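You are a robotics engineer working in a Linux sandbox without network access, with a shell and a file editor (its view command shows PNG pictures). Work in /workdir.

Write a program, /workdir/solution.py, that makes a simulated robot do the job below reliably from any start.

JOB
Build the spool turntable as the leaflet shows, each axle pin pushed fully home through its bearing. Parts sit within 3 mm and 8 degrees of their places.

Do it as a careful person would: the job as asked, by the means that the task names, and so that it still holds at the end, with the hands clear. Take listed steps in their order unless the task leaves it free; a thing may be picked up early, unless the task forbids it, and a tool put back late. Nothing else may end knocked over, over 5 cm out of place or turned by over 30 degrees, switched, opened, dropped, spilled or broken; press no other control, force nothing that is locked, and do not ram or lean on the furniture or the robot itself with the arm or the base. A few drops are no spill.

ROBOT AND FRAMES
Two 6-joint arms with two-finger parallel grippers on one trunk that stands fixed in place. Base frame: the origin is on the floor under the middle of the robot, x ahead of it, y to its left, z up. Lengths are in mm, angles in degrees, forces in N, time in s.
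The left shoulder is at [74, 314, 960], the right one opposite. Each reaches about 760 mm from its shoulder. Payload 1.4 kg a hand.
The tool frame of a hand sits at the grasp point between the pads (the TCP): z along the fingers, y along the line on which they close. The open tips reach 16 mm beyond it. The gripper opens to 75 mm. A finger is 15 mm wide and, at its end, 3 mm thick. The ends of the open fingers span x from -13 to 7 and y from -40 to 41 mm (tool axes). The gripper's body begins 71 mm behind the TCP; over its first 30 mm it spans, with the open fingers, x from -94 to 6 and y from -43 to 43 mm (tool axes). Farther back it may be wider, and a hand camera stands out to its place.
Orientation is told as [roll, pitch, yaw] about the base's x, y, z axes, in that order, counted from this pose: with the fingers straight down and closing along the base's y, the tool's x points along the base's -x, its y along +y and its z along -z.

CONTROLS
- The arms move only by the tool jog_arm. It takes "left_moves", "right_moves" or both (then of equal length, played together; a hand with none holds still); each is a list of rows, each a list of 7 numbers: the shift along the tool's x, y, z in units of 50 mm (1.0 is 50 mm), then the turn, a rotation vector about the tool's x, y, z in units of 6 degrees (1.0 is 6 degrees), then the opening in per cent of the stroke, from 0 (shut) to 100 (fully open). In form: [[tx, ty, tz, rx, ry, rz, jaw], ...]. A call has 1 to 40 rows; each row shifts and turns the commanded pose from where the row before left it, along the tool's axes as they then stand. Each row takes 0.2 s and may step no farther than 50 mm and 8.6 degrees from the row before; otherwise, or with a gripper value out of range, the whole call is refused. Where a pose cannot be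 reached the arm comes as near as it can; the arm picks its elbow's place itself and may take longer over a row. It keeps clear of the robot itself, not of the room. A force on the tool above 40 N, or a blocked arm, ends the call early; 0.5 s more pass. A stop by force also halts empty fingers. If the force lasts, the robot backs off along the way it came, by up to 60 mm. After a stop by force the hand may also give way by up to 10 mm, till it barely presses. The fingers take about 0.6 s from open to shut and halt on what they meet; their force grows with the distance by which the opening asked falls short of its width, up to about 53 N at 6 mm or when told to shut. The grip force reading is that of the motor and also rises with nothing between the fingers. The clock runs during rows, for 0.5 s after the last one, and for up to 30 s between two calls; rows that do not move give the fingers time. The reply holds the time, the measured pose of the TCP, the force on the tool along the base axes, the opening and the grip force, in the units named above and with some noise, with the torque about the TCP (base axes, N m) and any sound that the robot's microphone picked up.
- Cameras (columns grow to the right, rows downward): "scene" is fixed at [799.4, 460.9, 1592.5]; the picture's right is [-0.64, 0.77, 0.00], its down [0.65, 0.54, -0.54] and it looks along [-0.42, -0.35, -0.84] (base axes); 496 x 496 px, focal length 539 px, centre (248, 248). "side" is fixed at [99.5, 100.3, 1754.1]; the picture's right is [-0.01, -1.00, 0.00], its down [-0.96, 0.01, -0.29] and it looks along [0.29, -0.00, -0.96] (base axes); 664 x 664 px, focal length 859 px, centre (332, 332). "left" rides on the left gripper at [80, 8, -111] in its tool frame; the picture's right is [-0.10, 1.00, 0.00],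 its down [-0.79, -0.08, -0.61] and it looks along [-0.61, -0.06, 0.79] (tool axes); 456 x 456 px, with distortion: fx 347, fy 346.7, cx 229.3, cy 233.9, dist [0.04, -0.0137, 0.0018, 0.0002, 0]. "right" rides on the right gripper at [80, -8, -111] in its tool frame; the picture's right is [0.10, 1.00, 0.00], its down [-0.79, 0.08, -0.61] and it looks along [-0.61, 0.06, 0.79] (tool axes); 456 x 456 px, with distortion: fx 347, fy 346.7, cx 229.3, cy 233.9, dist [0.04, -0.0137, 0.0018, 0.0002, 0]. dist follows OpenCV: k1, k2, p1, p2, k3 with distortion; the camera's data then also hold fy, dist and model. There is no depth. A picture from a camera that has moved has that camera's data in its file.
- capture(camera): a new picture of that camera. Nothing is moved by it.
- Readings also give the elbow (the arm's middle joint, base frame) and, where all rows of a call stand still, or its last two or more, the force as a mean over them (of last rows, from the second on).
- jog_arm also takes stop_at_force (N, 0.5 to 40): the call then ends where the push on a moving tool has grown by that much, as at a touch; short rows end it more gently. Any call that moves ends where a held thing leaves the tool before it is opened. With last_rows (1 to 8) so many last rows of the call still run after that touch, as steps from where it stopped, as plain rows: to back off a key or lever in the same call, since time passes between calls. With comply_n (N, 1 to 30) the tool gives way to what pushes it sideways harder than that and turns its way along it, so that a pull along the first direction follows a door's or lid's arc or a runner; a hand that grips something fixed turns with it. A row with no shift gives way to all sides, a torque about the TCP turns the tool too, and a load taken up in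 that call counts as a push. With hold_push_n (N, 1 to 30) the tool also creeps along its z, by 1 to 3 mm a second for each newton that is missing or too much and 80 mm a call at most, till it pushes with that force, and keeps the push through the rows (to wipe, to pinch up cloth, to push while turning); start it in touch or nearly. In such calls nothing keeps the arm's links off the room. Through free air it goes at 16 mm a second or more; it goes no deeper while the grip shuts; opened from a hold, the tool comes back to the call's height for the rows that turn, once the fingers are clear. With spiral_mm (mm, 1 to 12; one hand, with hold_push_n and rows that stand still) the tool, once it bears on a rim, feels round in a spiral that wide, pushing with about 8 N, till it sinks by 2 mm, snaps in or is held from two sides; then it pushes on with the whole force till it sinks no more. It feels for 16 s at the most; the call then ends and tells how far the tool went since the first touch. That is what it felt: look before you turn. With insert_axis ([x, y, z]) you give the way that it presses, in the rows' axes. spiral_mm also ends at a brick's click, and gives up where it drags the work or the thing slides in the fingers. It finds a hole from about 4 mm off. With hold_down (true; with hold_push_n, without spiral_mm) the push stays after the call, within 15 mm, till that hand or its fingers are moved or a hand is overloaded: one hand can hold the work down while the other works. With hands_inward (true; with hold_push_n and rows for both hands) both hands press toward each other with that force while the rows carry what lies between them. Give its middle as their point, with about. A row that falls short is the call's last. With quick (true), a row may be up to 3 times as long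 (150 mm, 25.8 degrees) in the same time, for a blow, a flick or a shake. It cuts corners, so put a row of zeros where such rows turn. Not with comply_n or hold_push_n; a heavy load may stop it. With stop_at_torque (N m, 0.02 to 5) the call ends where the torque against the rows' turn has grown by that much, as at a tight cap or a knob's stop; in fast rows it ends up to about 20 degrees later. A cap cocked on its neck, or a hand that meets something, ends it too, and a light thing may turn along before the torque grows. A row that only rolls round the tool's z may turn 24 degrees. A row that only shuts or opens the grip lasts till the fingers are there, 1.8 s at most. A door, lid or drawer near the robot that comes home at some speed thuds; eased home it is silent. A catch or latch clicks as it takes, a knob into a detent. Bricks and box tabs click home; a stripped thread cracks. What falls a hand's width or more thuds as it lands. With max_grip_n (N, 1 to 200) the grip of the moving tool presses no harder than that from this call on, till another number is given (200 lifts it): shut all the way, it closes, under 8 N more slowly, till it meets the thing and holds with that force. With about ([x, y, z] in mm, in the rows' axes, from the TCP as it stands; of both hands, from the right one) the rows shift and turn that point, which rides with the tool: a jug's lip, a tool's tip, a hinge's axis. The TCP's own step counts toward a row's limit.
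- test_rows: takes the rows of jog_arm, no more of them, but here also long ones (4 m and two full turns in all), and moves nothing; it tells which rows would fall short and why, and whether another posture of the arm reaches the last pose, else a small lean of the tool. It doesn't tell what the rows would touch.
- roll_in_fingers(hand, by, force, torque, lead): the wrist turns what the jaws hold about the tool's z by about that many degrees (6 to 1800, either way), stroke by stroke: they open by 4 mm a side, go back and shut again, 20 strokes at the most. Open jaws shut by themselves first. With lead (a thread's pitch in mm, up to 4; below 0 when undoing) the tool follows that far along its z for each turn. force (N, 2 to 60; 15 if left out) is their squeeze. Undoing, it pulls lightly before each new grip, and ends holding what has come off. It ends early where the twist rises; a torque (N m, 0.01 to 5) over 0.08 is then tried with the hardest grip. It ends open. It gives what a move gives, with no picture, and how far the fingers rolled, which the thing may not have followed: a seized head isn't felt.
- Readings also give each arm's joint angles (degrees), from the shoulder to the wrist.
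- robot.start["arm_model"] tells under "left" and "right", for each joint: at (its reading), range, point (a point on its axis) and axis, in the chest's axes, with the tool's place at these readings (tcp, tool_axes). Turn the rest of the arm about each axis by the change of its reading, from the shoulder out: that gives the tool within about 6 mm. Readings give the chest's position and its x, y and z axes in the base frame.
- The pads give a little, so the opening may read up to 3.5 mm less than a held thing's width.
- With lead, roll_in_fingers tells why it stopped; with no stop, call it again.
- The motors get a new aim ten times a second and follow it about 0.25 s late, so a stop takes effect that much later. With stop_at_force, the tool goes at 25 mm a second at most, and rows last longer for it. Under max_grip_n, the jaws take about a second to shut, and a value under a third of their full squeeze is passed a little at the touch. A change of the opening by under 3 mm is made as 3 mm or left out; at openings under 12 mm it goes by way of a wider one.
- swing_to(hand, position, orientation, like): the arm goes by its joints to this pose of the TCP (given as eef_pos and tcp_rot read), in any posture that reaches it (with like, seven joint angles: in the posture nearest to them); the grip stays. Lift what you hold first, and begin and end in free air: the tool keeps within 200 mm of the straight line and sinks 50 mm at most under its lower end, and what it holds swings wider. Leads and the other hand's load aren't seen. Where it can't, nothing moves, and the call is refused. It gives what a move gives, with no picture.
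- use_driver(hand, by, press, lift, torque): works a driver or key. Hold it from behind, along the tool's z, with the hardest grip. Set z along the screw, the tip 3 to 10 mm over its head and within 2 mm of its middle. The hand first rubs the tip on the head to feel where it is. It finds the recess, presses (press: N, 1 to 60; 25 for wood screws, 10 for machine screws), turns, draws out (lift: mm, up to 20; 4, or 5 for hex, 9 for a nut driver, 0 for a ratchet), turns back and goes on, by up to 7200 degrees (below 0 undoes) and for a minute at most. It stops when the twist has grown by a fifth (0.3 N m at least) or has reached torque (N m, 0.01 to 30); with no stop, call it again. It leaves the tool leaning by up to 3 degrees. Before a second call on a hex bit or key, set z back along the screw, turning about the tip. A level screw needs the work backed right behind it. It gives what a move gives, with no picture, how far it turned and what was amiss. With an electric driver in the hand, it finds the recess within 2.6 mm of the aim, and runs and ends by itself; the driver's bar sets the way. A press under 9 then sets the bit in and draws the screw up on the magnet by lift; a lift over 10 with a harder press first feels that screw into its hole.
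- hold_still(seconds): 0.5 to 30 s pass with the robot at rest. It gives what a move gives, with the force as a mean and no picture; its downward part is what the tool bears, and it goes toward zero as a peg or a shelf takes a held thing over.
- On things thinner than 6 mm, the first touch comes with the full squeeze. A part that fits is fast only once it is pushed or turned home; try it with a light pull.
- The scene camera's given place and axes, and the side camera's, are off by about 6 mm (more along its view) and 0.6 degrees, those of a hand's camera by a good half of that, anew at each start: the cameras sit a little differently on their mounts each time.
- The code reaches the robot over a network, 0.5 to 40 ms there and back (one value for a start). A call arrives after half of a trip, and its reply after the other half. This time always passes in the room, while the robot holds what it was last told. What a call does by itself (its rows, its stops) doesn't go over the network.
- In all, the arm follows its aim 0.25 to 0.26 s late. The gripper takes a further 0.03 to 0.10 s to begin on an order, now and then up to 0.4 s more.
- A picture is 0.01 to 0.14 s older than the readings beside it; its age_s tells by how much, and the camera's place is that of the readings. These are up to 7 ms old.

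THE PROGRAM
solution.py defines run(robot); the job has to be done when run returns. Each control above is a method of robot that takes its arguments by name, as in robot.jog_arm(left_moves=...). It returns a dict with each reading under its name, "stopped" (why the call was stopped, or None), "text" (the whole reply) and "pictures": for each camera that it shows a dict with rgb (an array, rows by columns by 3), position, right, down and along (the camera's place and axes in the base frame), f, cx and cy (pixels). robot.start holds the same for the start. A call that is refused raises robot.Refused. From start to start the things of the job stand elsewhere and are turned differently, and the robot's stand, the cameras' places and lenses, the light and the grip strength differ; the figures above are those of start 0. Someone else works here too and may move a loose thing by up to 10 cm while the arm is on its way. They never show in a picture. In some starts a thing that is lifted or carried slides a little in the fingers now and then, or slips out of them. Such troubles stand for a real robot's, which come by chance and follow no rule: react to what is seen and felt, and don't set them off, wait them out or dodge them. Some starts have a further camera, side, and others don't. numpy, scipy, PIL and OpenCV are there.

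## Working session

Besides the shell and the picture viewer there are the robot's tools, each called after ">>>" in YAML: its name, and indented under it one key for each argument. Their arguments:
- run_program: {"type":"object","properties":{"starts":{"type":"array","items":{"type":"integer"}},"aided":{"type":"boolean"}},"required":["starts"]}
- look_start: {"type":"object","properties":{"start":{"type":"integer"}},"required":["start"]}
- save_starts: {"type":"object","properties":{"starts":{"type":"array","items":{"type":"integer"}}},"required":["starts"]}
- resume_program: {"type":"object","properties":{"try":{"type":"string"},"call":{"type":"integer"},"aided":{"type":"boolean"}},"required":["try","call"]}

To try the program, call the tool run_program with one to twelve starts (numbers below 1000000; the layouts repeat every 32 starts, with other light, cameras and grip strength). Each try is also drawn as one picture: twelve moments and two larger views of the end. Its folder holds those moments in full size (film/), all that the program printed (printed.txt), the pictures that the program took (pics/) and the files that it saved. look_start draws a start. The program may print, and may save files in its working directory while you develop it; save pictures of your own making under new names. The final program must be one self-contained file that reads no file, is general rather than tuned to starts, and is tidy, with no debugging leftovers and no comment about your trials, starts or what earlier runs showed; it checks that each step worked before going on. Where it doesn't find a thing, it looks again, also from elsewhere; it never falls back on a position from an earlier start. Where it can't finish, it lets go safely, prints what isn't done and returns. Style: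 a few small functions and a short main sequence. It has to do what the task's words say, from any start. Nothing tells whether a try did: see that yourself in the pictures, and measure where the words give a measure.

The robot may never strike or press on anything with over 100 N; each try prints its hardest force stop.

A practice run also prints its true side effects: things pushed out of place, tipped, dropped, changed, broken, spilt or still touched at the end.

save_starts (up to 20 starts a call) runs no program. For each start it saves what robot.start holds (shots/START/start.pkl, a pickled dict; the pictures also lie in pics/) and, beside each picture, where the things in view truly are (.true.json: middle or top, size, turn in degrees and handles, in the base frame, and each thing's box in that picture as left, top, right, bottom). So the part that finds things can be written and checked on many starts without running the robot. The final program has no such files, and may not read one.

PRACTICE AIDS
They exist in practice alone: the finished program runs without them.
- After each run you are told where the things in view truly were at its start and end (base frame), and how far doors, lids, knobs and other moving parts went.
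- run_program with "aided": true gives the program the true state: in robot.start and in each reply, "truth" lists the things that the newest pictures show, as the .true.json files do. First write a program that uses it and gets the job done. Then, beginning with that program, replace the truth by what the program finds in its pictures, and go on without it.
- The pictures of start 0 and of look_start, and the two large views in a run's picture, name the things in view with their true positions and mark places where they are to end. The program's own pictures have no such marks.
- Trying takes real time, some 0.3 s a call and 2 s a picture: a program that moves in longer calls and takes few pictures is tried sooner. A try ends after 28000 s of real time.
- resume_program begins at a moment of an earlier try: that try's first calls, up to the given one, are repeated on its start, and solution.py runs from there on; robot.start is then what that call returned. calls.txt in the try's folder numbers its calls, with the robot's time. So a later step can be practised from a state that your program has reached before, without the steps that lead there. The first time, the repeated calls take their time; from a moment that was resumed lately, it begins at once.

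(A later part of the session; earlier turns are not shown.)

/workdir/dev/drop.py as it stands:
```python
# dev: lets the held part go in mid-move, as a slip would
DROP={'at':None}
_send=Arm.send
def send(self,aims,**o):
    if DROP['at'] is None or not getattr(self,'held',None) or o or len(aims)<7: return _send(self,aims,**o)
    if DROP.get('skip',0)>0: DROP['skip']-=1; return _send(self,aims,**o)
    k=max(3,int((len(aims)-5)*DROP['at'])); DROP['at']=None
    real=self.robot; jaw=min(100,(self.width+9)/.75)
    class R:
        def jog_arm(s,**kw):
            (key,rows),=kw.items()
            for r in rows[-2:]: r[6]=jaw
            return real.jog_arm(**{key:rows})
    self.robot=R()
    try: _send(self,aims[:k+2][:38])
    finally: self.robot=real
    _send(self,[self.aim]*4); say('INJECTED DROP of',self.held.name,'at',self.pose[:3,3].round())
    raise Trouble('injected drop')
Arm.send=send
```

>>> run_program:
  starts: [3586,3591,3593,3595,3597,3598,3600,3602,3603,3607,3608,3609]
  aided: false

```text
start 3586: the program ran to its end; ended at 851 s after 394 calls; force stops 0; side effects: none; picture: runs/029_start3586/film.png
truly, at the start (base frame, mm): teal turntable base middle [448.0, 42.0, 748.0], turned 71.0 degrees; skate bearing middle [532.0, 321.0, 750.0], turned -150.0 degrees; yellow axle pin middle [390.0, 284.0, 745.0], turned -57.0 degrees; skate bearing middle [528.0, 275.0, 750.0], turned -150.0 degrees; yellow axle pin middle [415.0, 246.0, 745.0], turned -57.0 degrees; skate bearing middle [525.0, 229.0, 750.0], turned -151.0 degrees; yellow axle pin middle [440.0, 208.0, 745.0], turned -57.0 degrees; skate bearing middle [522.0, 185.0, 751.0], turned -94.0 degrees; orange spool platter middle [486.0, -182.0, 746.0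], turned 137.0 degrees; pin board middle [414.0, 246.0, 736.0], turned -57.0 degrees; bearing stand middle [527.0, 253.0, 741.0], turned -94.0 degrees; turntable leaflet middle [729.0, 285.0, 863.0], turned -90.0 degrees
truly, at the end (base frame, mm): teal turntable base middle [452.0, 36.0, 748.0], turned -64.0 degrees; skate bearing middle [414.0, 61.0, 747.0], turned 55.0 degrees; yellow axle pin middle [449.0, -17.0, 747.0], turned -4.0 degrees; skate bearing middle [449.0, -10.0, 747.0], turned 178.0 degrees; yellow axle pin middle [408.0, 65.0, 747.0], turned -123.0 degrees; skate bearing middle [494.0, 56.0, 746.0], turned -64.0 degrees; yellow axle pin middle [500.0, 59.0, 746.0], turned 117.0 degrees; skate bearing middle [452.0, 36.0, 761.0], turned -113.0 degrees; orange spool platter middle [452.0, 36.0, 774.0], turned 162.0 degrees; pin board middle [414.0, 246.0, 736.0], turned -57.0 degrees; bearing stand middle [526.0, 253.0, 741.0], turned -94.0 degrees; red scrap tray middle [510.0, 620.0, 741.0], turned -90.0 degrees
Trying again: the pin did not go in.

start 3591: the program ran to its end; ended at 712 s after 329 calls; force stops 0; side effects: none; picture: runs/029_start3591/film.png
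truly, at the start (base frame, mm): teal turntable base middle [381.0, 85.0, 748.0], turned 161.0 degrees; skate bearing middle [486.0, 365.0, 750.0], turned -136.0 degrees; yellow axle pin middle [359.0, 293.0, 745.0], turned -60.0 degrees; skate bearing middle [494.0, 320.0, 750.0], turned -137.0 degrees; yellow axle pin middle [382.0, 253.0, 745.0], turned -60.0 degrees; skate bearing middle [501.0, 275.0, 750.0], turned -137.0 degrees; yellow axle pin middle [405.0, 213.0, 745.0], turned -60.0 degrees; skate bearing middle [509.0, 231.0, 751.0], turned -80.0 degrees; orange spool platter middle [473.0, -134.0, 746.0], turned 61.0 degrees; pin board middle [381.0, 253.0, 736.0], turned -60.0 degrees; bearing stand middle [497.0, 298.0, 741.0], turned -80.0 degrees; turntable leaflet middle [729.0, 285.0, 863.0], turned -90.0 degrees
truly, at the end (base frame, mm): teal turntable base middle [426.0, 51.0, 748.0], turned -61.0 degrees; skate bearing middle [387.0, 74.0, 746.0], turned -121.0 degrees; yellow axle pin middle [472.0, 76.0, 747.0], turned 118.0 degrees; skate bearing middle [466.0, 73.0, 746.0], turned 120.0 degrees; yellow axle pin middle [381.0, 78.0, 747.0], turned -120.0 degrees; skate bearing middle [425.0, 5.0, 746.0], turned -1.0 degrees; yellow axle pin middle [424.0, -2.0, 746.0], turned -4.0 degrees; skate bearing middle [426.0, 51.0, 761.0], turned -105.0 degrees; orange spool platter middle [426.0, 50.0, 774.0], turned 83.0 degrees; pin board middle [381.0, 253.0, 736.0], turned -60.0 degrees; bearing stand middle [496.0, 298.0, 741.0], turned -81.0 degrees; red scrap tray middle [510.0, 620.0, 741.0], turned -90.0 degrees

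start 3593: the program ran to its end; ended at 778 s after 367 calls; force stops 0; side effects: none; picture: runs/029_start3593/film.png
truly, at the start (base frame, mm): teal turntable base middle [390.0, 62.0, 748.0], turned -154.0 degrees; skate bearing middle [529.0, 175.0, 750.0], turned -144.0 degrees; yellow axle pin middle [398.0, 295.0, 745.0], turned -108.0 degrees; skate bearing middle [530.0, 129.0, 750.0], turned -145.0 degrees; yellow axle pin middle [384.0, 251.0, 745.0], turned -108.0 degrees; skate bearing middle [531.0, 83.0, 750.0], turned -145.0 degrees; yellow axle pin middle [369.0, 207.0, 745.0], turned -108.0 degrees; skate bearing middle [533.0, 39.0, 751.0], turned -88.0 degrees; orange spool platter middle [500.0, -159.0, 746.0], turned 149.0 degrees; pin board middle [383.0, 251.0, 736.0], turned -108.0 degrees; bearing stand middle [531.0, 107.0, 741.0], turned -88.0 degrees; red scrap tray middle [510.0, 570.0, 741.0], turned -90.0 degrees; turntable leaflet middle [729.0, 235.0, 863.0], turned -90.0 degrees
truly, at the end (base frame, mm): teal turntable base middle [411.0, 1.0, 748.0], turned 38.0 degrees; skate bearing middle [382.0, 37.0, 746.0], turned -142.0 degrees; yellow axle pin middle [391.0, -48.0, 746.0], turned -21.0 degrees; skate bearing middle [394.0, -42.0, 746.0], turned 158.0 degrees; yellow axle pin middle [378.0, 43.0, 747.0], turned -143.0 degrees; skate bearing middle [456.0, 8.0, 746.0], turned -82.0 degrees; yellow axle pin middle [463.0, 9.0, 746.0], turned 98.0 degrees; skate bearing middle [411.0, 1.0, 761.0], turned -98.0 degrees; orange spool platter middle [410.0, 1.0, 774.0], turned 172.0 degrees; pin board middle [383.0, 251.0, 736.0], turned -108.0 degrees; red scrap tray middle [510.0, 570.0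, 741.0], turned -90.0 degrees; bearing stand middle [529.0, 108.0, 741.0], turned -88.0 degrees
Trying again: stopped in row 7 (left hand): the held thing left the tool; the commanded pose is now the measured one.

start 3595: the program ran to its end; ended at 706 s after 336 calls; force stops 0; side effects: none; picture: runs/029_start3595/film.png
truly, at the start (base frame, mm): teal turntable base middle [380.0, 62.0, 748.0], turned -110.0 degrees; skate bearing middle [505.0, 287.0, 750.0], turned -133.0 degrees; yellow axle pin middle [378.0, 372.0, 745.0], turned -102.0 degrees; skate bearing middle [515.0, 242.0, 750.0], turned -134.0 degrees; yellow axle pin middle [368.0, 327.0, 745.0], turned -102.0 degrees; skate bearing middle [525.0, 197.0, 750.0], turned -135.0 degrees; yellow axle pin middle [358.0, 282.0, 745.0], turned -102.0 degrees; skate bearing middle [534.0, 154.0, 751.0], turned -78.0 degrees; orange spool platter middle [357.0, -172.0, 746.0], turned -117.0 degrees; pin board middle [368.0, 327.0, 736.0], turned -102.0 degrees; bearing stand middle [520.0, 220.0, 741.0], turned -78.0 degrees; turntable leaflet middle [679.0, 285.0, 863.0], turned -90.0 degrees; red scrap tray middle [460.0, 620.0, 741.0], turned -90.0 degrees
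truly, at the end (base frame, mm): teal turntable base middle [426.0, 66.0, 748.0], turned 176.0 degrees; skate bearing middle [388.0, 92.0, 746.0], turned -124.0 degrees; yellow axle pin middle [422.0, 14.0, 747.0], turned -5.0 degrees; skate bearing middle [422.0, 21.0, 746.0], turned -4.0 degrees; yellow axle pin middle [382.0, 96.0, 747.0], turned -123.0 degrees; skate bearing middle [467.0, 86.0, 746.0], turned 116.0 degrees; skate bearing middle [425.0, 66.0, 761.0], turned -94.0 degrees; orange spool platter middle [425.0, 66.0, 774.0], turned -111.0 degrees; pin board middle [368.0, 327.0, 736.0], turned -102.0 degrees; bearing stand middle [519.0, 221.0, 741.0], turned -78.0 degrees; red scrap tray middle [460.0, 620.0, 741.0], turned -90.0 degrees; turntable leaflet middle [679.0, 285.0, 863.0], turned -90.0 degrees
solution.py:391: RuntimeWarning: divide by zero encountered in divide
  return np.median(xs[(abs(shades / np.median(shades[0]) - 1) > 0.3).argmax(0)])
solution.py:391: RuntimeWarning: invalid value encountered in divide
  return np.median(xs[(abs(shades / np.median(shades[0]) - 1) > 0.3).argmax(0)])

start 3597: the program ran to its end; ended at 5494 s after 1812 calls; force stops 0; side effects: none; picture: runs/029_start3597/film.png
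truly, at the start (base frame, mm): teal turntable base middle [449.0, -52.0, 748.0], turned -29.0 degrees; skate bearing middle [574.0, 211.0, 750.0], turned -160.0 degrees; yellow axle pin middle [375.0, 243.0, 745.0], turned -93.0 degrees; skate bearing middle [563.0, 167.0, 750.0], turned -161.0 degrees; yellow axle pin middle [372.0, 197.0, 745.0], turned -93.0 degrees; skate bearing middle [552.0, 122.0, 750.0], turned -161.0 degrees; yellow axle pin middle [370.0, 151.0, 745.0], turned -93.0 degrees; skate bearing middle [541.0, 79.0, 751.0], turned -104.0 degrees; orange spool platter middle [495.0, -252.0, 746.0], turned 171.0 degrees; pin board middle [372.0, 197.0, 736.0], turned -93.0 degrees; bearing stand middle [557.0, 145.0, 741.0], turned -104.0 degrees; turntable leaflet middle [729.0, 185.0, 863.0], turned -90.0 degrees; red scrap tray middle [510.0, 520.0, 741.0], turned -90.0 degrees
truly, at the end (base frame, mm): teal turntable base middle [423.0, 13.0, 748.0], turned -73.0 degrees; skate bearing middle [574.0, 211.0, 750.0], turned -15.0 degrees; yellow axle pin middle [375.0, 243.0, 745.0], turned -93.0 degrees; skate bearing middle [563.0, 167.0, 750.0], turned -54.0 degrees; yellow axle pin middle [372.0, 197.0, 745.0], turned -93.0 degrees; skate bearing middle [551.0, 122.0, 750.0], turned -14.0 degrees; yellow axle pin middle [370.0, 151.0, 745.0], turned -93.0 degrees; skate bearing middle [541.0, 79.0, 751.0], turned -104.0 degrees; orange spool platter middle [495.0, -252.0, 746.0], turned 171.0 degrees; pin board middle [372.0, 197.0, 736.0], turned -93.0 degrees; red scrap tray middle [510.0, 520.0, 741.0], turned -90.0 degrees; blue silicone sock middle [470.0, 650.0, 744.0], turned -90.0 degrees; knurled collar middle [400.0, 700.0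, 736.0], turned -90.0 degrees; bearing stand middle [557.0, 145.0, 741.0], turned -104.0 degrees
Trying again: stopped in row 7 (left hand): the held thing left the tool; the commanded pose is now the measured one.
Trying again: the upright bearing that fell is not to be seen.
Trying again: the upright bearing that fell is not to be seen.
Trying again: the upright bearing that fell is not to be seen.
Trying again: the upright bearing that fell is not to be seen.
Trying again: the upright bearing that fell is not to be seen.
Trying again: the upright bearing that fell is not to be seen.
Trying again: the upright bearing that fell is not to be seen.
Trying again: the upright bearing that fell is not to be seen.
Trying again: the upright bearing that fell is not to be seen.
Trying again: the upright bearing that fell is not to be seen.
Trying again: the upright bearing that fell is not to be seen.
Not done: the upright bearings, the axle pins, the flat bearing, the platter

start 3598: the program ran to its end; ended at 735 s after 347 calls; force stops 0; side effects: none; picture: runs/029_start3598/film.png
truly, at the start (base frame, mm): teal turntable base middle [386.0, -46.0, 748.0], turned -107.0 degrees; skate bearing middle [508.0, 99.0, 750.0], turned -131.0 degrees; yellow axle pin middle [341.0, 192.0, 745.0], turned -77.0 degrees; skate bearing middle [520.0, 54.0, 750.0], turned -131.0 degrees; yellow axle pin middle [351.0, 147.0, 745.0], turned -77.0 degrees; skate bearing middle [532.0, 10.0, 750.0], turned -132.0 degrees; yellow axle pin middle [361.0, 102.0, 745.0], turned -77.0 degrees; skate bearing middle [544.0, -32.0, 751.0], turned -75.0 degrees; orange spool platter middle [487.0, -339.0, 746.0], turned -44.0 degrees; pin board middle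 [351.0, 147.0, 736.0], turned -77.0 degrees; bearing stand middle [526.0, 33.0, 741.0], turned -75.0 degrees; turntable leaflet middle [729.0, 135.0, 863.0], turned -90.0 degrees
truly, at the end (base frame, mm): teal turntable base middle [416.0, -23.0, 748.0], turned 47.0 degrees; skate bearing middle [460.0, -10.0, 746.0], turned 107.0 degrees; yellow axle pin middle [467.0, -8.0, 746.0], turned 105.0 degrees; skate bearing middle [383.0, 9.0, 746.0], turned -133.0 degrees; yellow axle pin middle [378.0, 14.0, 747.0], turned -134.0 degrees; skate bearing middle [406.0, -67.0, 746.0], turned 166.0 degrees; yellow axle pin middle [403.0, -74.0, 746.0], turned -16.0 degrees; skate bearing middle [416.0, -22.0, 761.0], turned -80.0 degrees; orange spool platter middle [416.0, -23.0, 774.0], turned 0.0 degrees; pin board middle [351.0, 147.0, 736.0], turned -77.0 degrees; red scrap tray middle [510.0, 470.0, 741.0], turned -90.0 degrees; blue silicone sock middle [470.0, 600.0, 744.0], turned -90.0 degrees; knurled collar middle [400.0, 650.0, 736.0], turned -90.0 degrees; orange cooling duct middle [560.0, 610.0, 748.0], turned -90.0 degrees
solution.py:391: RuntimeWarning: divide by zero encountered in divide
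  return np.median(xs[(abs(shades / np.median(shades[0]) - 1) > 0.3).argmax(0)])
solution.py:391: RuntimeWarning: invalid value encountered in divide
  return np.median(xs[(abs(shades / np.median(shades[0]) - 1) > 0.3).argmax(0)])

start 3600: the program ran to its end; ended at 697 s after 317 calls; force stops 0; side effects: none; picture: runs/029_start3600/film.png
truly, at the start (base frame, mm): teal turntable base middle [431.0, 129.0, 748.0], turned -114.0 degrees; skate bearing middle [483.0, 427.0, 750.0], turned -127.0 degrees; yellow axle pin middle [371.0, 433.0, 745.0], turned -81.0 degrees; skate bearing middle [498.0, 384.0, 750.0], turned -127.0 degrees; yellow axle pin middle [378.0, 388.0, 745.0], turned -81.0 degrees; skate bearing middle [513.0, 340.0, 750.0], turned -128.0 degrees; yellow axle pin middle [386.0, 342.0, 745.0], turned -81.0 degrees; skate bearing middle [527.0, 298.0, 751.0], turned -71.0 degrees; orange spool platter middle [457.0, -101.0, 746.0], turned 4.0 degrees; pin board middle [378.0, 388.0, 736.0], turned -81.0 degrees; bearing stand middle [505.0, 363.0, 741.0], turned -71.0 degrees; turntable leaflet middle [679.0, 335.0, 863.0], turned -90.0 degrees; red scrap tray middle [460.0, 670.0, 741.0], turned -90.0 degrees
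truly, at the end (base frame, mm): teal turntable base middle [439.0, 76.0, 748.0], turned 60.0 degrees; skate bearing middle [399.0, 99.0, 746.0], turned 60.0 degrees; yellow axle pin middle [485.0, 103.0, 746.0], turned 119.0 degrees; skate bearing middle [479.0, 99.0, 746.0], turned 121.0 degrees; yellow axle pin middle [393.0, 102.0, 747.0], turned -120.0 degrees; skate bearing middle [440.0, 30.0, 746.0], turned -180.0 degrees; yellow axle pin middle [440.0, 23.0, 746.0], turned 3.0 degrees; skate bearing middle [439.0, 76.0, 761.0], turned -100.0 degrees; orange spool platter middle [439.0, 76.0, 774.0], turned 23.0 degrees; pin board middle [378.0, 388.0, 736.0], turned -81.0 degrees; bearing stand middle [503.0, 363.0, 741.0], turned -72.0 degrees; red scrap tray middle [460.0, 670.0, 741.0], turned -90.0 degrees; turntable leaflet middle [679.0, 335.0, 863.0], turned -90.0 degrees
solution.py:391: RuntimeWarning: divide by zero encountered in divide
  return np.median(xs[(abs(shades / np.median(shades[0]) - 1) > 0.3).argmax(0)])
solution.py:391: RuntimeWarning: invalid value encountered in divide
  return np.median(xs[(abs(shades / np.median(shades[0]) - 1) > 0.3).argmax(0)])

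start 3602: the program ran to its end; ended at 680 s after 315 calls; force stops 0; side effects: none; picture: runs/029_start3602/film.png
truly, at the start (base frame, mm): teal turntable base middle [423.0, 21.0, 748.0], turned 99.0 degrees; skate bearing middle [482.0, 324.0, 750.0], turned -142.0 degrees; yellow axle pin middle [358.0, 286.0, 745.0], turned -92.0 degrees; skate bearing middle [484.0, 279.0, 750.0], turned -143.0 degrees; yellow axle pin middle [356.0, 240.0, 745.0], turned -92.0 degrees; skate bearing middle [487.0, 233.0, 750.0], turned -143.0 degrees; yellow axle pin middle [354.0, 194.0, 745.0], turned -92.0 degrees; skate bearing middle [489.0, 189.0, 751.0], turned -87.0 degrees; orange spool platter middle [462.0, -200.0, 746.0], turned -156.0 degrees; pin board middle [356.0, 240.0, 736.0], turned -92.0 degrees; bearing stand middle [486.0, 257.0, 741.0], turned -87.0 degrees; red scrap tray middle [510.0, 570.0, 741.0], turned -90.0 degrees; turntable leaflet middle [729.0, 235.0, 863.0], turned -90.0 degrees
truly, at the end (base frame, mm): teal turntable base middle [410.0, 30.0, 748.0], turned -74.0 degrees; skate bearing middle [377.0, 61.0, 746.0], turned -133.0 degrees; yellow axle pin middle [398.0, -22.0, 747.0], turned -14.0 degrees; skate bearing middle [399.0, -15.0, 747.0], turned -10.0 degrees; yellow axle pin middle [372.0, 66.0, 747.0], turned -133.0 degrees; skate bearing middle [454.0, 43.0, 746.0], turned 107.0 degrees; yellow axle pin middle [461.0, 45.0, 746.0], turned 108.0 degrees; skate bearing middle [410.0, 30.0, 761.0], turned -111.0 degrees; orange spool platter middle [410.0, 30.0, 774.0], turned -126.0 degrees; pin board middle [356.0, 240.0, 736.0], turned -92.0 degrees; bearing stand middle [484.0, 256.0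, 741.0], turned -88.0 degrees; red scrap tray middle [510.0, 570.0, 741.0], turned -90.0 degrees

start 3603: the program ran to its end; ended at 921 s after 429 calls; force stops 0; side effects: none; picture: runs/029_start3603/film.png
truly, at the start (base frame, mm): teal turntable base middle [344.0, 65.0, 748.0], turned 122.0 degrees; skate bearing middle [532.0, 249.0, 750.0], turned -166.0 degrees; yellow axle pin middle [303.0, 315.0, 745.0], turned -93.0 degrees; skate bearing middle [517.0, 206.0, 750.0], turned -166.0 degrees; yellow axle pin middle [301.0, 269.0, 745.0], turned -93.0 degrees; skate bearing middle [501.0, 163.0, 750.0], turned -167.0 degrees; yellow axle pin middle [298.0, 223.0, 745.0], turned -93.0 degrees; skate bearing middle [486.0, 121.0, 751.0], turned -110.0 degrees; orange spool platter middle [370.0, -216.0, 746.0], turned 168.0 degrees; pin board middle [300.0, 269.0, 736.0], turned -93.0 degrees; bearing stand middle [509.0, 185.0, 741.0], turned -110.0 degrees; turntable leaflet middle [679.0, 285.0, 863.0], turned -90.0 degrees
truly, at the end (base frame, mm): teal turntable base middle [421.0, 1.0, 748.0], turned 53.0 degrees; skate bearing middle [415.0, -44.0, 746.0], turned -7.0 degrees; yellow axle pin middle [414.0, -51.0, 747.0], turned -8.0 degrees; skate bearing middle [384.0, 29.0, 746.0], turned 53.0 degrees; yellow axle pin middle [379.0, 33.0, 747.0], turned -127.0 degrees; skate bearing middle [463.0, 18.0, 746.0], turned 113.0 degrees; yellow axle pin middle [470.0, 21.0, 746.0], turned 111.0 degrees; skate bearing middle [421.0, 1.0, 761.0], turned -132.0 degrees; orange spool platter middle [420.0, 1.0, 774.0], turned -176.0 degrees; pin board middle [300.0, 269.0, 736.0], turned -93.0 degrees; bearing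 stand middle [508.0, 187.0, 741.0], turned -111.0 degrees; red scrap tray middle [460.0, 620.0, 741.0], turned -90.0 degrees; turntable leaflet middle [679.0, 285.0, 863.0], turned -90.0 degrees

start 3607: the program ran to its end; ended at 768 s after 355 calls; force stops 0; side effects: none; picture: runs/029_start3607/film.png
truly, at the start (base frame, mm): teal turntable base middle [401.0, 114.0, 748.0], turned 158.0 degrees; skate bearing middle [438.0, 407.0, 750.0], turned -124.0 degrees; yellow axle pin middle [327.0, 367.0, 745.0], turned -109.0 degrees; skate bearing middle [455.0, 365.0, 750.0], turned -124.0 degrees; yellow axle pin middle [312.0, 324.0, 745.0], turned -109.0 degrees; skate bearing middle [472.0, 322.0, 750.0], turned -125.0 degrees; yellow axle pin middle [297.0, 280.0, 745.0], turned -109.0 degrees; skate bearing middle [489.0, 281.0, 751.0], turned -68.0 degrees; orange spool platter middle [392.0, -134.0, 746.0], turned -65.0 degrees; pin board middle [311.0, 324.0, 736.0], turned -109.0 degrees; bearing stand middle [463.0, 344.0, 741.0], turned -68.0 degrees; turntable leaflet middle [679.0, 335.0, 863.0], turned -90.0 degrees; red scrap tray middle [460.0, 670.0, 741.0], turned -90.0 degrees
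truly, at the end (base frame, mm): teal turntable base middle [398.0, 100.0, 748.0], turned 55.0 degrees; skate bearing middle [361.0, 126.0, 747.0], turned -127.0 degrees; yellow axle pin middle [394.0, 47.0, 747.0], turned -4.0 degrees; skate bearing middle [395.0, 55.0, 746.0], turned 175.0 degrees; yellow axle pin middle [355.0, 130.0, 747.0], turned -125.0 degrees; skate bearing middle [440.0, 120.0, 746.0], turned -65.0 degrees; yellow axle pin middle [446.0, 123.0, 746.0], turned 117.0 degrees; skate bearing middle [398.0, 100.0, 761.0], turned -97.0 degrees; orange spool platter middle [398.0, 100.0, 774.0], turned -42.0 degrees; pin board middle [311.0, 324.0, 736.0], turned -109.0 degrees; bearing stand middle [462.0, 345.0, 741.0], turned -68.0 degrees; red scrap tray middle [460.0, 670.0, 741.0], turned -90.0 degrees; turntable leaflet middle [679.0, 335.0, 863.0], turned -90.0 degrees
Trying again: stopped in row 17 (left hand): the held thing left the tool; the commanded pose is now the measured one.

start 3608: the program ran to its end; ended at 665 s after 307 calls; force stops 0; side effects: none; picture: runs/029_start3608/film.png
truly, at the start (base frame, mm): teal turntable base middle [418.0, 76.0, 748.0], turned -103.0 degrees; skate bearing middle [556.0, 368.0, 750.0], turned -155.0 degrees; yellow axle pin middle [443.0, 311.0, 745.0], turned -108.0 degrees; skate bearing middle [549.0, 322.0, 750.0], turned -156.0 degrees; yellow axle pin middle [428.0, 267.0, 745.0], turned -108.0 degrees; skate bearing middle [541.0, 277.0, 750.0], turned -156.0 degrees; yellow axle pin middle [414.0, 223.0, 745.0], turned -108.0 degrees; skate bearing middle [534.0, 234.0, 751.0], turned -99.0 degrees; orange spool platter middle [453.0, -127.0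, 746.0], turned -75.0 degrees; red scrap tray middle [510.0, 620.0, 741.0], turned -90.0 degrees; pin board middle [428.0, 267.0, 736.0], turned -108.0 degrees; blue silicone sock middle [470.0, 750.0, 744.0], turned -90.0 degrees
truly, at the end (base frame, mm): teal turntable base middle [422.0, 70.0, 748.0], turned 176.0 degrees; skate bearing middle [384.0, 95.0, 746.0], turned 56.0 degrees; yellow axle pin middle [419.0, 17.0, 747.0], turned -3.0 degrees; skate bearing middle [419.0, 23.0, 747.0], turned -4.0 degrees; yellow axle pin middle [378.0, 99.0, 747.0], turned -123.0 degrees; skate bearing middle [464.0, 90.0, 746.0], turned 116.0 degrees; yellow axle pin middle [470.0, 93.0, 746.0], turned 116.0 degrees; skate bearing middle [422.0, 70.0, 761.0], turned -125.0 degrees; orange spool platter middle [422.0, 70.0, 774.0], turned -53.0 degrees; pin board middle [428.0, 267.0, 736.0], turned -108.0 degrees; bearing stand middle [543.0, 301.0, 741.0], turned -100.0 degrees; red scrap tray middle [510.0, 620.0, 741.0], turned -90.0 degrees

start 3609: the program ran to its end; ended at 820 s after 375 calls; force stops 0; side effects: none; picture: runs/029_start3609/film.png
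truly, at the start (base frame, mm): teal turntable base middle [501.0, 47.0, 748.0], turned 54.0 degrees; skate bearing middle [573.0, 322.0, 750.0], turned -154.0 degrees; yellow axle pin middle [421.0, 287.0, 745.0], turned -66.0 degrees; skate bearing middle [566.0, 276.0, 750.0], turned -154.0 degrees; yellow axle pin middle [440.0, 245.0, 745.0], turned -66.0 degrees; skate bearing middle [560.0, 231.0, 750.0], turned -155.0 degrees; yellow axle pin middle [458.0, 203.0, 745.0], turned -66.0 degrees; skate bearing middle [554.0, 187.0, 751.0], turned -98.0 degrees; orange spool platter middle [494.0, -252.0, 746.0], turned 43.0 degrees; red scrap tray middle [510.0, 570.0, 741.0], turned -90.0 degrees; pin board middle [439.0, 245.0, 736.0], turned -66.0 degrees; knurled collar middle [400.0, 750.0, 736.0], turned -90.0 degrees; blue silicone sock middle [470.0, 700.0, 744.0], turned -90.0 degrees
truly, at the end (base frame, mm): teal turntable base middle [445.0, 45.0, 748.0], turned 174.0 degrees; skate bearing middle [487.0, 64.0, 746.0], turned 114.0 degrees; yellow axle pin middle [493.0, 66.0, 747.0], turned 114.0 degrees; skate bearing middle [408.0, 71.0, 746.0], turned 54.0 degrees; yellow axle pin middle [402.0, 75.0, 747.0], turned -124.0 degrees; skate bearing middle [440.0, -1.0, 746.0], turned -6.0 degrees; yellow axle pin middle [440.0, -8.0, 747.0], turned -7.0 degrees; skate bearing middle [445.0, 44.0, 761.0], turned -119.0 degrees; orange spool platter middle [445.0, 44.0, 774.0], turned 78.0 degrees; pin board middle [439.0, 245.0, 736.0], turned -66.0 degrees; red scrap tray middle [510.0, 570.0, 741.0], turned -90.0 degrees; bearing stand middle [562.0, 254.0, 741.0], turned -99.0 degrees
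Trying again: the pin did not go in.
```

```bash
cd /workdir; ls; wc -l src/*; cat mk.sh
```

```text
dev
mk.sh
pics
runs
shots
solution.py
src
src_v1
src_v2
src_v3
src_v4
src_v5
src_v6
start0
stats.py
   68 src/a_geometry.py
  144 src/b_shapes.py
  247 src/c_vision.py
  151 src/d_arm.py
  222 src/e_hands.py
  438 src/f_steps.py
   28 src/g_main.py
 1298 total
#!/bin/bash
cat src/[a-g]_*.py dev/trace.py dev/drop.py dev/$1.py > solution.py && python3 -c "import ast;ast.parse(open('solution.py').read())"
```

```bash
cd /workdir; cat src/a_geometry.py src/b_shapes.py
```

```text
"""Builds the spool turntable: three upright bearings, three axle pins, the centre bearing, the platter.

Every part is found by fitting its edges in the pictures of the hand cameras, and each hand is steered
by what it sees. Lengths are in mm, angles in degrees, poses are 4x4 matrices.
"""
from contextlib import suppress
from functools import lru_cache
from itertools import product

import cv2
import numpy as np
from numpy.linalg import inv, norm
from scipy.spatial import ConvexHull
from scipy.spatial.transform import Rotation

TABLE = 730.0


class Trouble(Exception):
    """A step did not work out."""


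# ---------------------------------------------------------------- poses

def frame(rotation, place):
    pose = np.eye(4)
    pose[:3, :3], pose[:3, 3] = rotation, place
    return pose


def twist(six):
    """The pose of a shift and a rotation vector."""
    return frame(cv2.Rodrigues(np.radians(np.array(six[3:], float)))[0], six[:3])


def untwist(pose):
    return np.r_[pose[:3, 3], Rotation.from_matrix(pose[:3, :3]).as_rotvec(degrees=True)]


def at(x=0, y=0, z=0, yaw=0):
    return twist([x, y, z, 0, 0, yaw])


def pitched(angle):
    return twist([0, 0, 0, 0, angle, 0])


def apply(pose, points):
    return np.asarray(points, float) @ pose[:3, :3].T + pose[:3, 3]


def direction(vector):
    return np.degrees(np.arctan2(vector[1], vector[0]))


def wrap(angle, period=360):
    return (angle + period / 2) % period - period / 2


def hand(place, heading, lean):
    """The tool pose whose fingers point down, tilted by `lean` toward `heading`."""
    return at(*place, heading) @ pitched(180 - lean)


def raised(pose, height):
    return at(z=height) @ pose


# ---------------------------------------------------------------- shapes of the parts

def box(xs, ys, zs):
    return np.array(list(product(xs, ys, zs)), float)


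def lathe(profile, corners=32):
    """Points of a body of revolution about z, from (radius, height) pairs."""
    turn = np.arange(corners) * 2 * np.pi / corners
    return np.vstack([np.c_[r * np.cos(turn), r * np.sin(turn), np.full(corners, z)] for r, z in profile])


class Shape:
    """The edges of convex bodies and of rings (pose, radius) on their faces; `screens` are bodies that hide them."""

    def __init__(self, name, colour, hulls, rings=(), gap=1.0, symmetry=360, screens=()):
        self.name, self.colour, self.hulls, self.rings, self.symmetry = name, colour, hulls, rings, symmetry
        self.radius = max(norm(hull[:, :2], axis=1).max() for hull in hulls)
        self.faces = [np.unique(ConvexHull(corners).equations.round(5), axis=0) for corners in (*hulls, *screens)]
        edges = []
        for corners in hulls:
            hull = ConvexHull(corners)
            normals = hull.equations[:, :3]
            edges += [(*corners[np.delete(hull.simplices[f], k)], normals[f], normals[g])
                      for (f, k), g in np.ndenumerate(hull.neighbors) if g > f and normals[f] @ normals[g] < 0.99995]
        for pose, radius in rings:
            points = apply(pose, lathe([(radius, 0.01)], 24))
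            edges += [(a, b, pose[:3, 2], pose[:3, 2] / 2) for a, b in zip(points, np.roll(points, 1, axis=0))]
        samples = []
        for a, b, one, other in edges:
            count = max(1, round(norm(b - a) / gap))
            samples += [(a + (b - a) * (i + 0.5) / count, (b - a) / norm(b - a), one, other) for i in range(count)]
        self.points, self.tangents, self.one, self.other = np.array(samples).transpose(1, 0, 2)
        self.ring = norm(self.other, axis=1) < 0.6

    def visible(self, eye, outline=False):
        """Indices of the edge points seen from `eye`, or of those on the outline alone."""
        rays = self.points - eye
        one, other = (self.one * rays).sum(1) < 0, (self.other * rays).sum(1) < 0
        sharp = (self.one * self.other).sum(1) < 0.9
        grazed = (self.one * rays).sum(1) > -0.15 * norm(rays, axis=1)
        index = np.flatnonzero((one != other) | (one & sharp & ~(self.ring & grazed) & (not outline)))
        for faces in self.faces:
            slope = rays[index] @ faces[:, :3].T + 1e-9
            hit = -(faces[:, :3] @ eye + faces[:, 3] + 0.05) / slope
            enter, leave = np.where(slope < 0, hit, 0).max(1), np.where(slope > 0, hit, np.inf).min(1)
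            index = index[(enter >= leave) | ((enter > 1) & (not outline))]
        return index

    def distance(self, points):
        """About how far the nearest of these points is from the bodies; below 0 it is inside one."""
        return min((points @ faces[:, :3].T + faces[:, 3]).max(1).min() for faces in self.faces)


def base_shape():
    hulls = [lathe([(60, 0), (60, 4), (59, 5)], 96), lathe([(12, 5), (6, 23)]), lathe([(6, 23), (6, 28)]),
             lathe([(3.9, 28), (3.9, 36), (2.9, 37)], 24)]
    rings = []
    for fork in FORKS:
        for side in (-1, 1):
            wall = [(10 + (side < 0), -12), (10 + (side < 0), 7), (5, 7), (4, 6), (4, -12)]
            hulls += [apply(fork, [(side * x, y, z) for x, z in wall for y in (-8, 8)]),
                      apply(fork, box((-4, 4), (side * 10.5, side * 13), (-12, -5.35)))]
        rings += [(fork @ at(x) @ pitched(90 * side), radius)
                  for x, side, radius in ((10, 1, 5.2), (4, -1, 4.2), (-4, 1, 5.2), (-11, -1, 4.2))]
    return Shape("base", "teal", hulls, rings, symmetry=120)


def stand_shape():
    rails = [apply(slot, box((-13, 13), (side * 4.3, side * 8.2), (-12, -5))) for slot in SLOTS for side in (-1, 1)]
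    pedestal = apply(PEDESTAL, lathe([(6, -13.5), (6, -3.5)]))
    return Shape("bearing stand", "wood", [box((-90, 90), (-25, 25), (0, 8)), *rails, pedestal], gap=1.5)


def pin_shape():
    """A pin lies along x, with the middle of its head at the origin."""
    shank = apply(pitched(90), lathe([(3.8, 7), (3.8, 27), (2.6, 28.1)], 24))
    return Shape("pin", "yellow", [box(*[(-6.75, 6.75)] * 3), shank], gap=0.7)


def bearing_shape(name, pose):
    rings = [(pose @ pitched(turn) @ at(z=3.5), radius) for turn in (0, 180) for radius in (9.3, 6.1, 4)]
    return Shape(name, "red", [apply(pose, lathe([(10.9, -3.4), (10.9, 3.4)], 48))], rings, symmetry=1)


@lru_cache
def finger_shape(width):
    tip = [(6.25, 0.1, 14.3), (6.25, 2.8, 14.3), (-5.8, -0.2, 13), (-5.8, 2.8, 13), (6.6, 7.5, -13),
           (6.6, 1.5, -13), (-40, 1.2, -26), (-40, 4, -26)]
    root = [(6.6, 7.5, -13), (6.6, 2, -13), (6.9, 22.6, -50), (6.9, 3, -50), (-30, 3, -45), (-20, 3, -20)]
    return Shape("fingers", "dark", [np.add(part, (0, width / 2, 0)) * (1, side, 1)
                                     for part in (tip, root) for side in (-1, 1)])


@lru_cache
def hand_shape(width):
    """The fingers with the gripper's body and its camera, roughly."""
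    finger = np.vstack([box((-3, 7), (0, 3), (15,)), box((-94, 7), (0, 28), (-71,))]) + (0, width / 2, 0)
    camera = apply(at(*CAMERA) @ pitched(-38), box(*[(-20, 20)] * 3))
    return Shape("hand", "dark", [finger, finger * (1, -1, 1), box((-94, 7), (-43, 43), (-71, -130)), camera], gap=3)


class Seat:
    """A place for a small part on a large one, and whether the part is there."""

    def __init__(self, holder, part, pose):
        self.holder, self.part, self.pose, self.filled = holder, part, pose, holder is not BASE
        screens = [apply(inv(pose), hull) for hull in holder.hulls]
        self.shape = Shape(part.name, part.colour, part.hulls, part.rings, 0.7, screens=screens)


@lru_cache
def assembly(holder, seats):
    """A large part together with the small parts in these seats."""
    hulls = [apply(seat.pose, hull) for seat in seats for hull in seat.part.hulls]
    rings = [(seat.pose @ pose, radius) for seat in seats for pose, radius in seat.part.rings]
    return Shape(holder.name, holder.colour, [*holder.hulls, *hulls], [*holder.rings, *rings])


def loaded(holder):
    return assembly(holder, tuple(seat for seat in SEATS if seat.holder is holder and seat.filled))


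CAMERA = np.array([80, 0, -111])    # in the tool's axes

# The origins of the large parts lie on the table. A fork's x points outward.
FORKS = [at(yaw=turn) @ at(46, 0, 17) for turn in (0, 120, 240)]
SLOTS = [at(x, 0, 20, 90) for x in (24, -22, -68)]
PEDESTAL = at(68, 0, 21.5)

BASE, STAND, PIN = base_shape(), stand_shape(), pin_shape()
WHEEL = bearing_shape("upright bearing", twist([0, 0, 0, 90, 0, 0]))
BEARING = bearing_shape("flat bearing", at())
BOARD = Shape("pin board", "wood", [box((-70, 70), (-28, 28), (0, 8)), box((-70, 70), (8.3, 16.2), (8, 11))], gap=1.5)
PLATTER = Shape("platter", "orange", [lathe([(70, 0), (70, 4)], 96), lathe([(25, 4), (25, 27), (21, 33)], 48)],
                [(at(z=33), 11.2)], symmetry=1)
HOLDERS, SMALL = (BASE, STAND, BOARD), (WHEEL, PIN, BEARING)

STOCK = [*(Seat(STAND, WHEEL, slot) for slot in SLOTS), Seat(STAND, BEARING, PEDESTAL),
         *(Seat(BOARD, PIN, at(x, -10, 15, 90)) for x in (46, -46, 0))]
WHEEL_SEATS = [Seat(BASE, WHEEL, fork @ at(yaw=90)) for fork in FORKS]
PIN_SEATS = [Seat(BASE, PIN, fork @ at(17, 0, 0, 180)) for fork in FORKS]
POST = Seat(BASE, BEARING, at(z=31.5))
SEATS = [*STOCK, *WHEEL_SEATS, *PIN_SEATS, POST]
```

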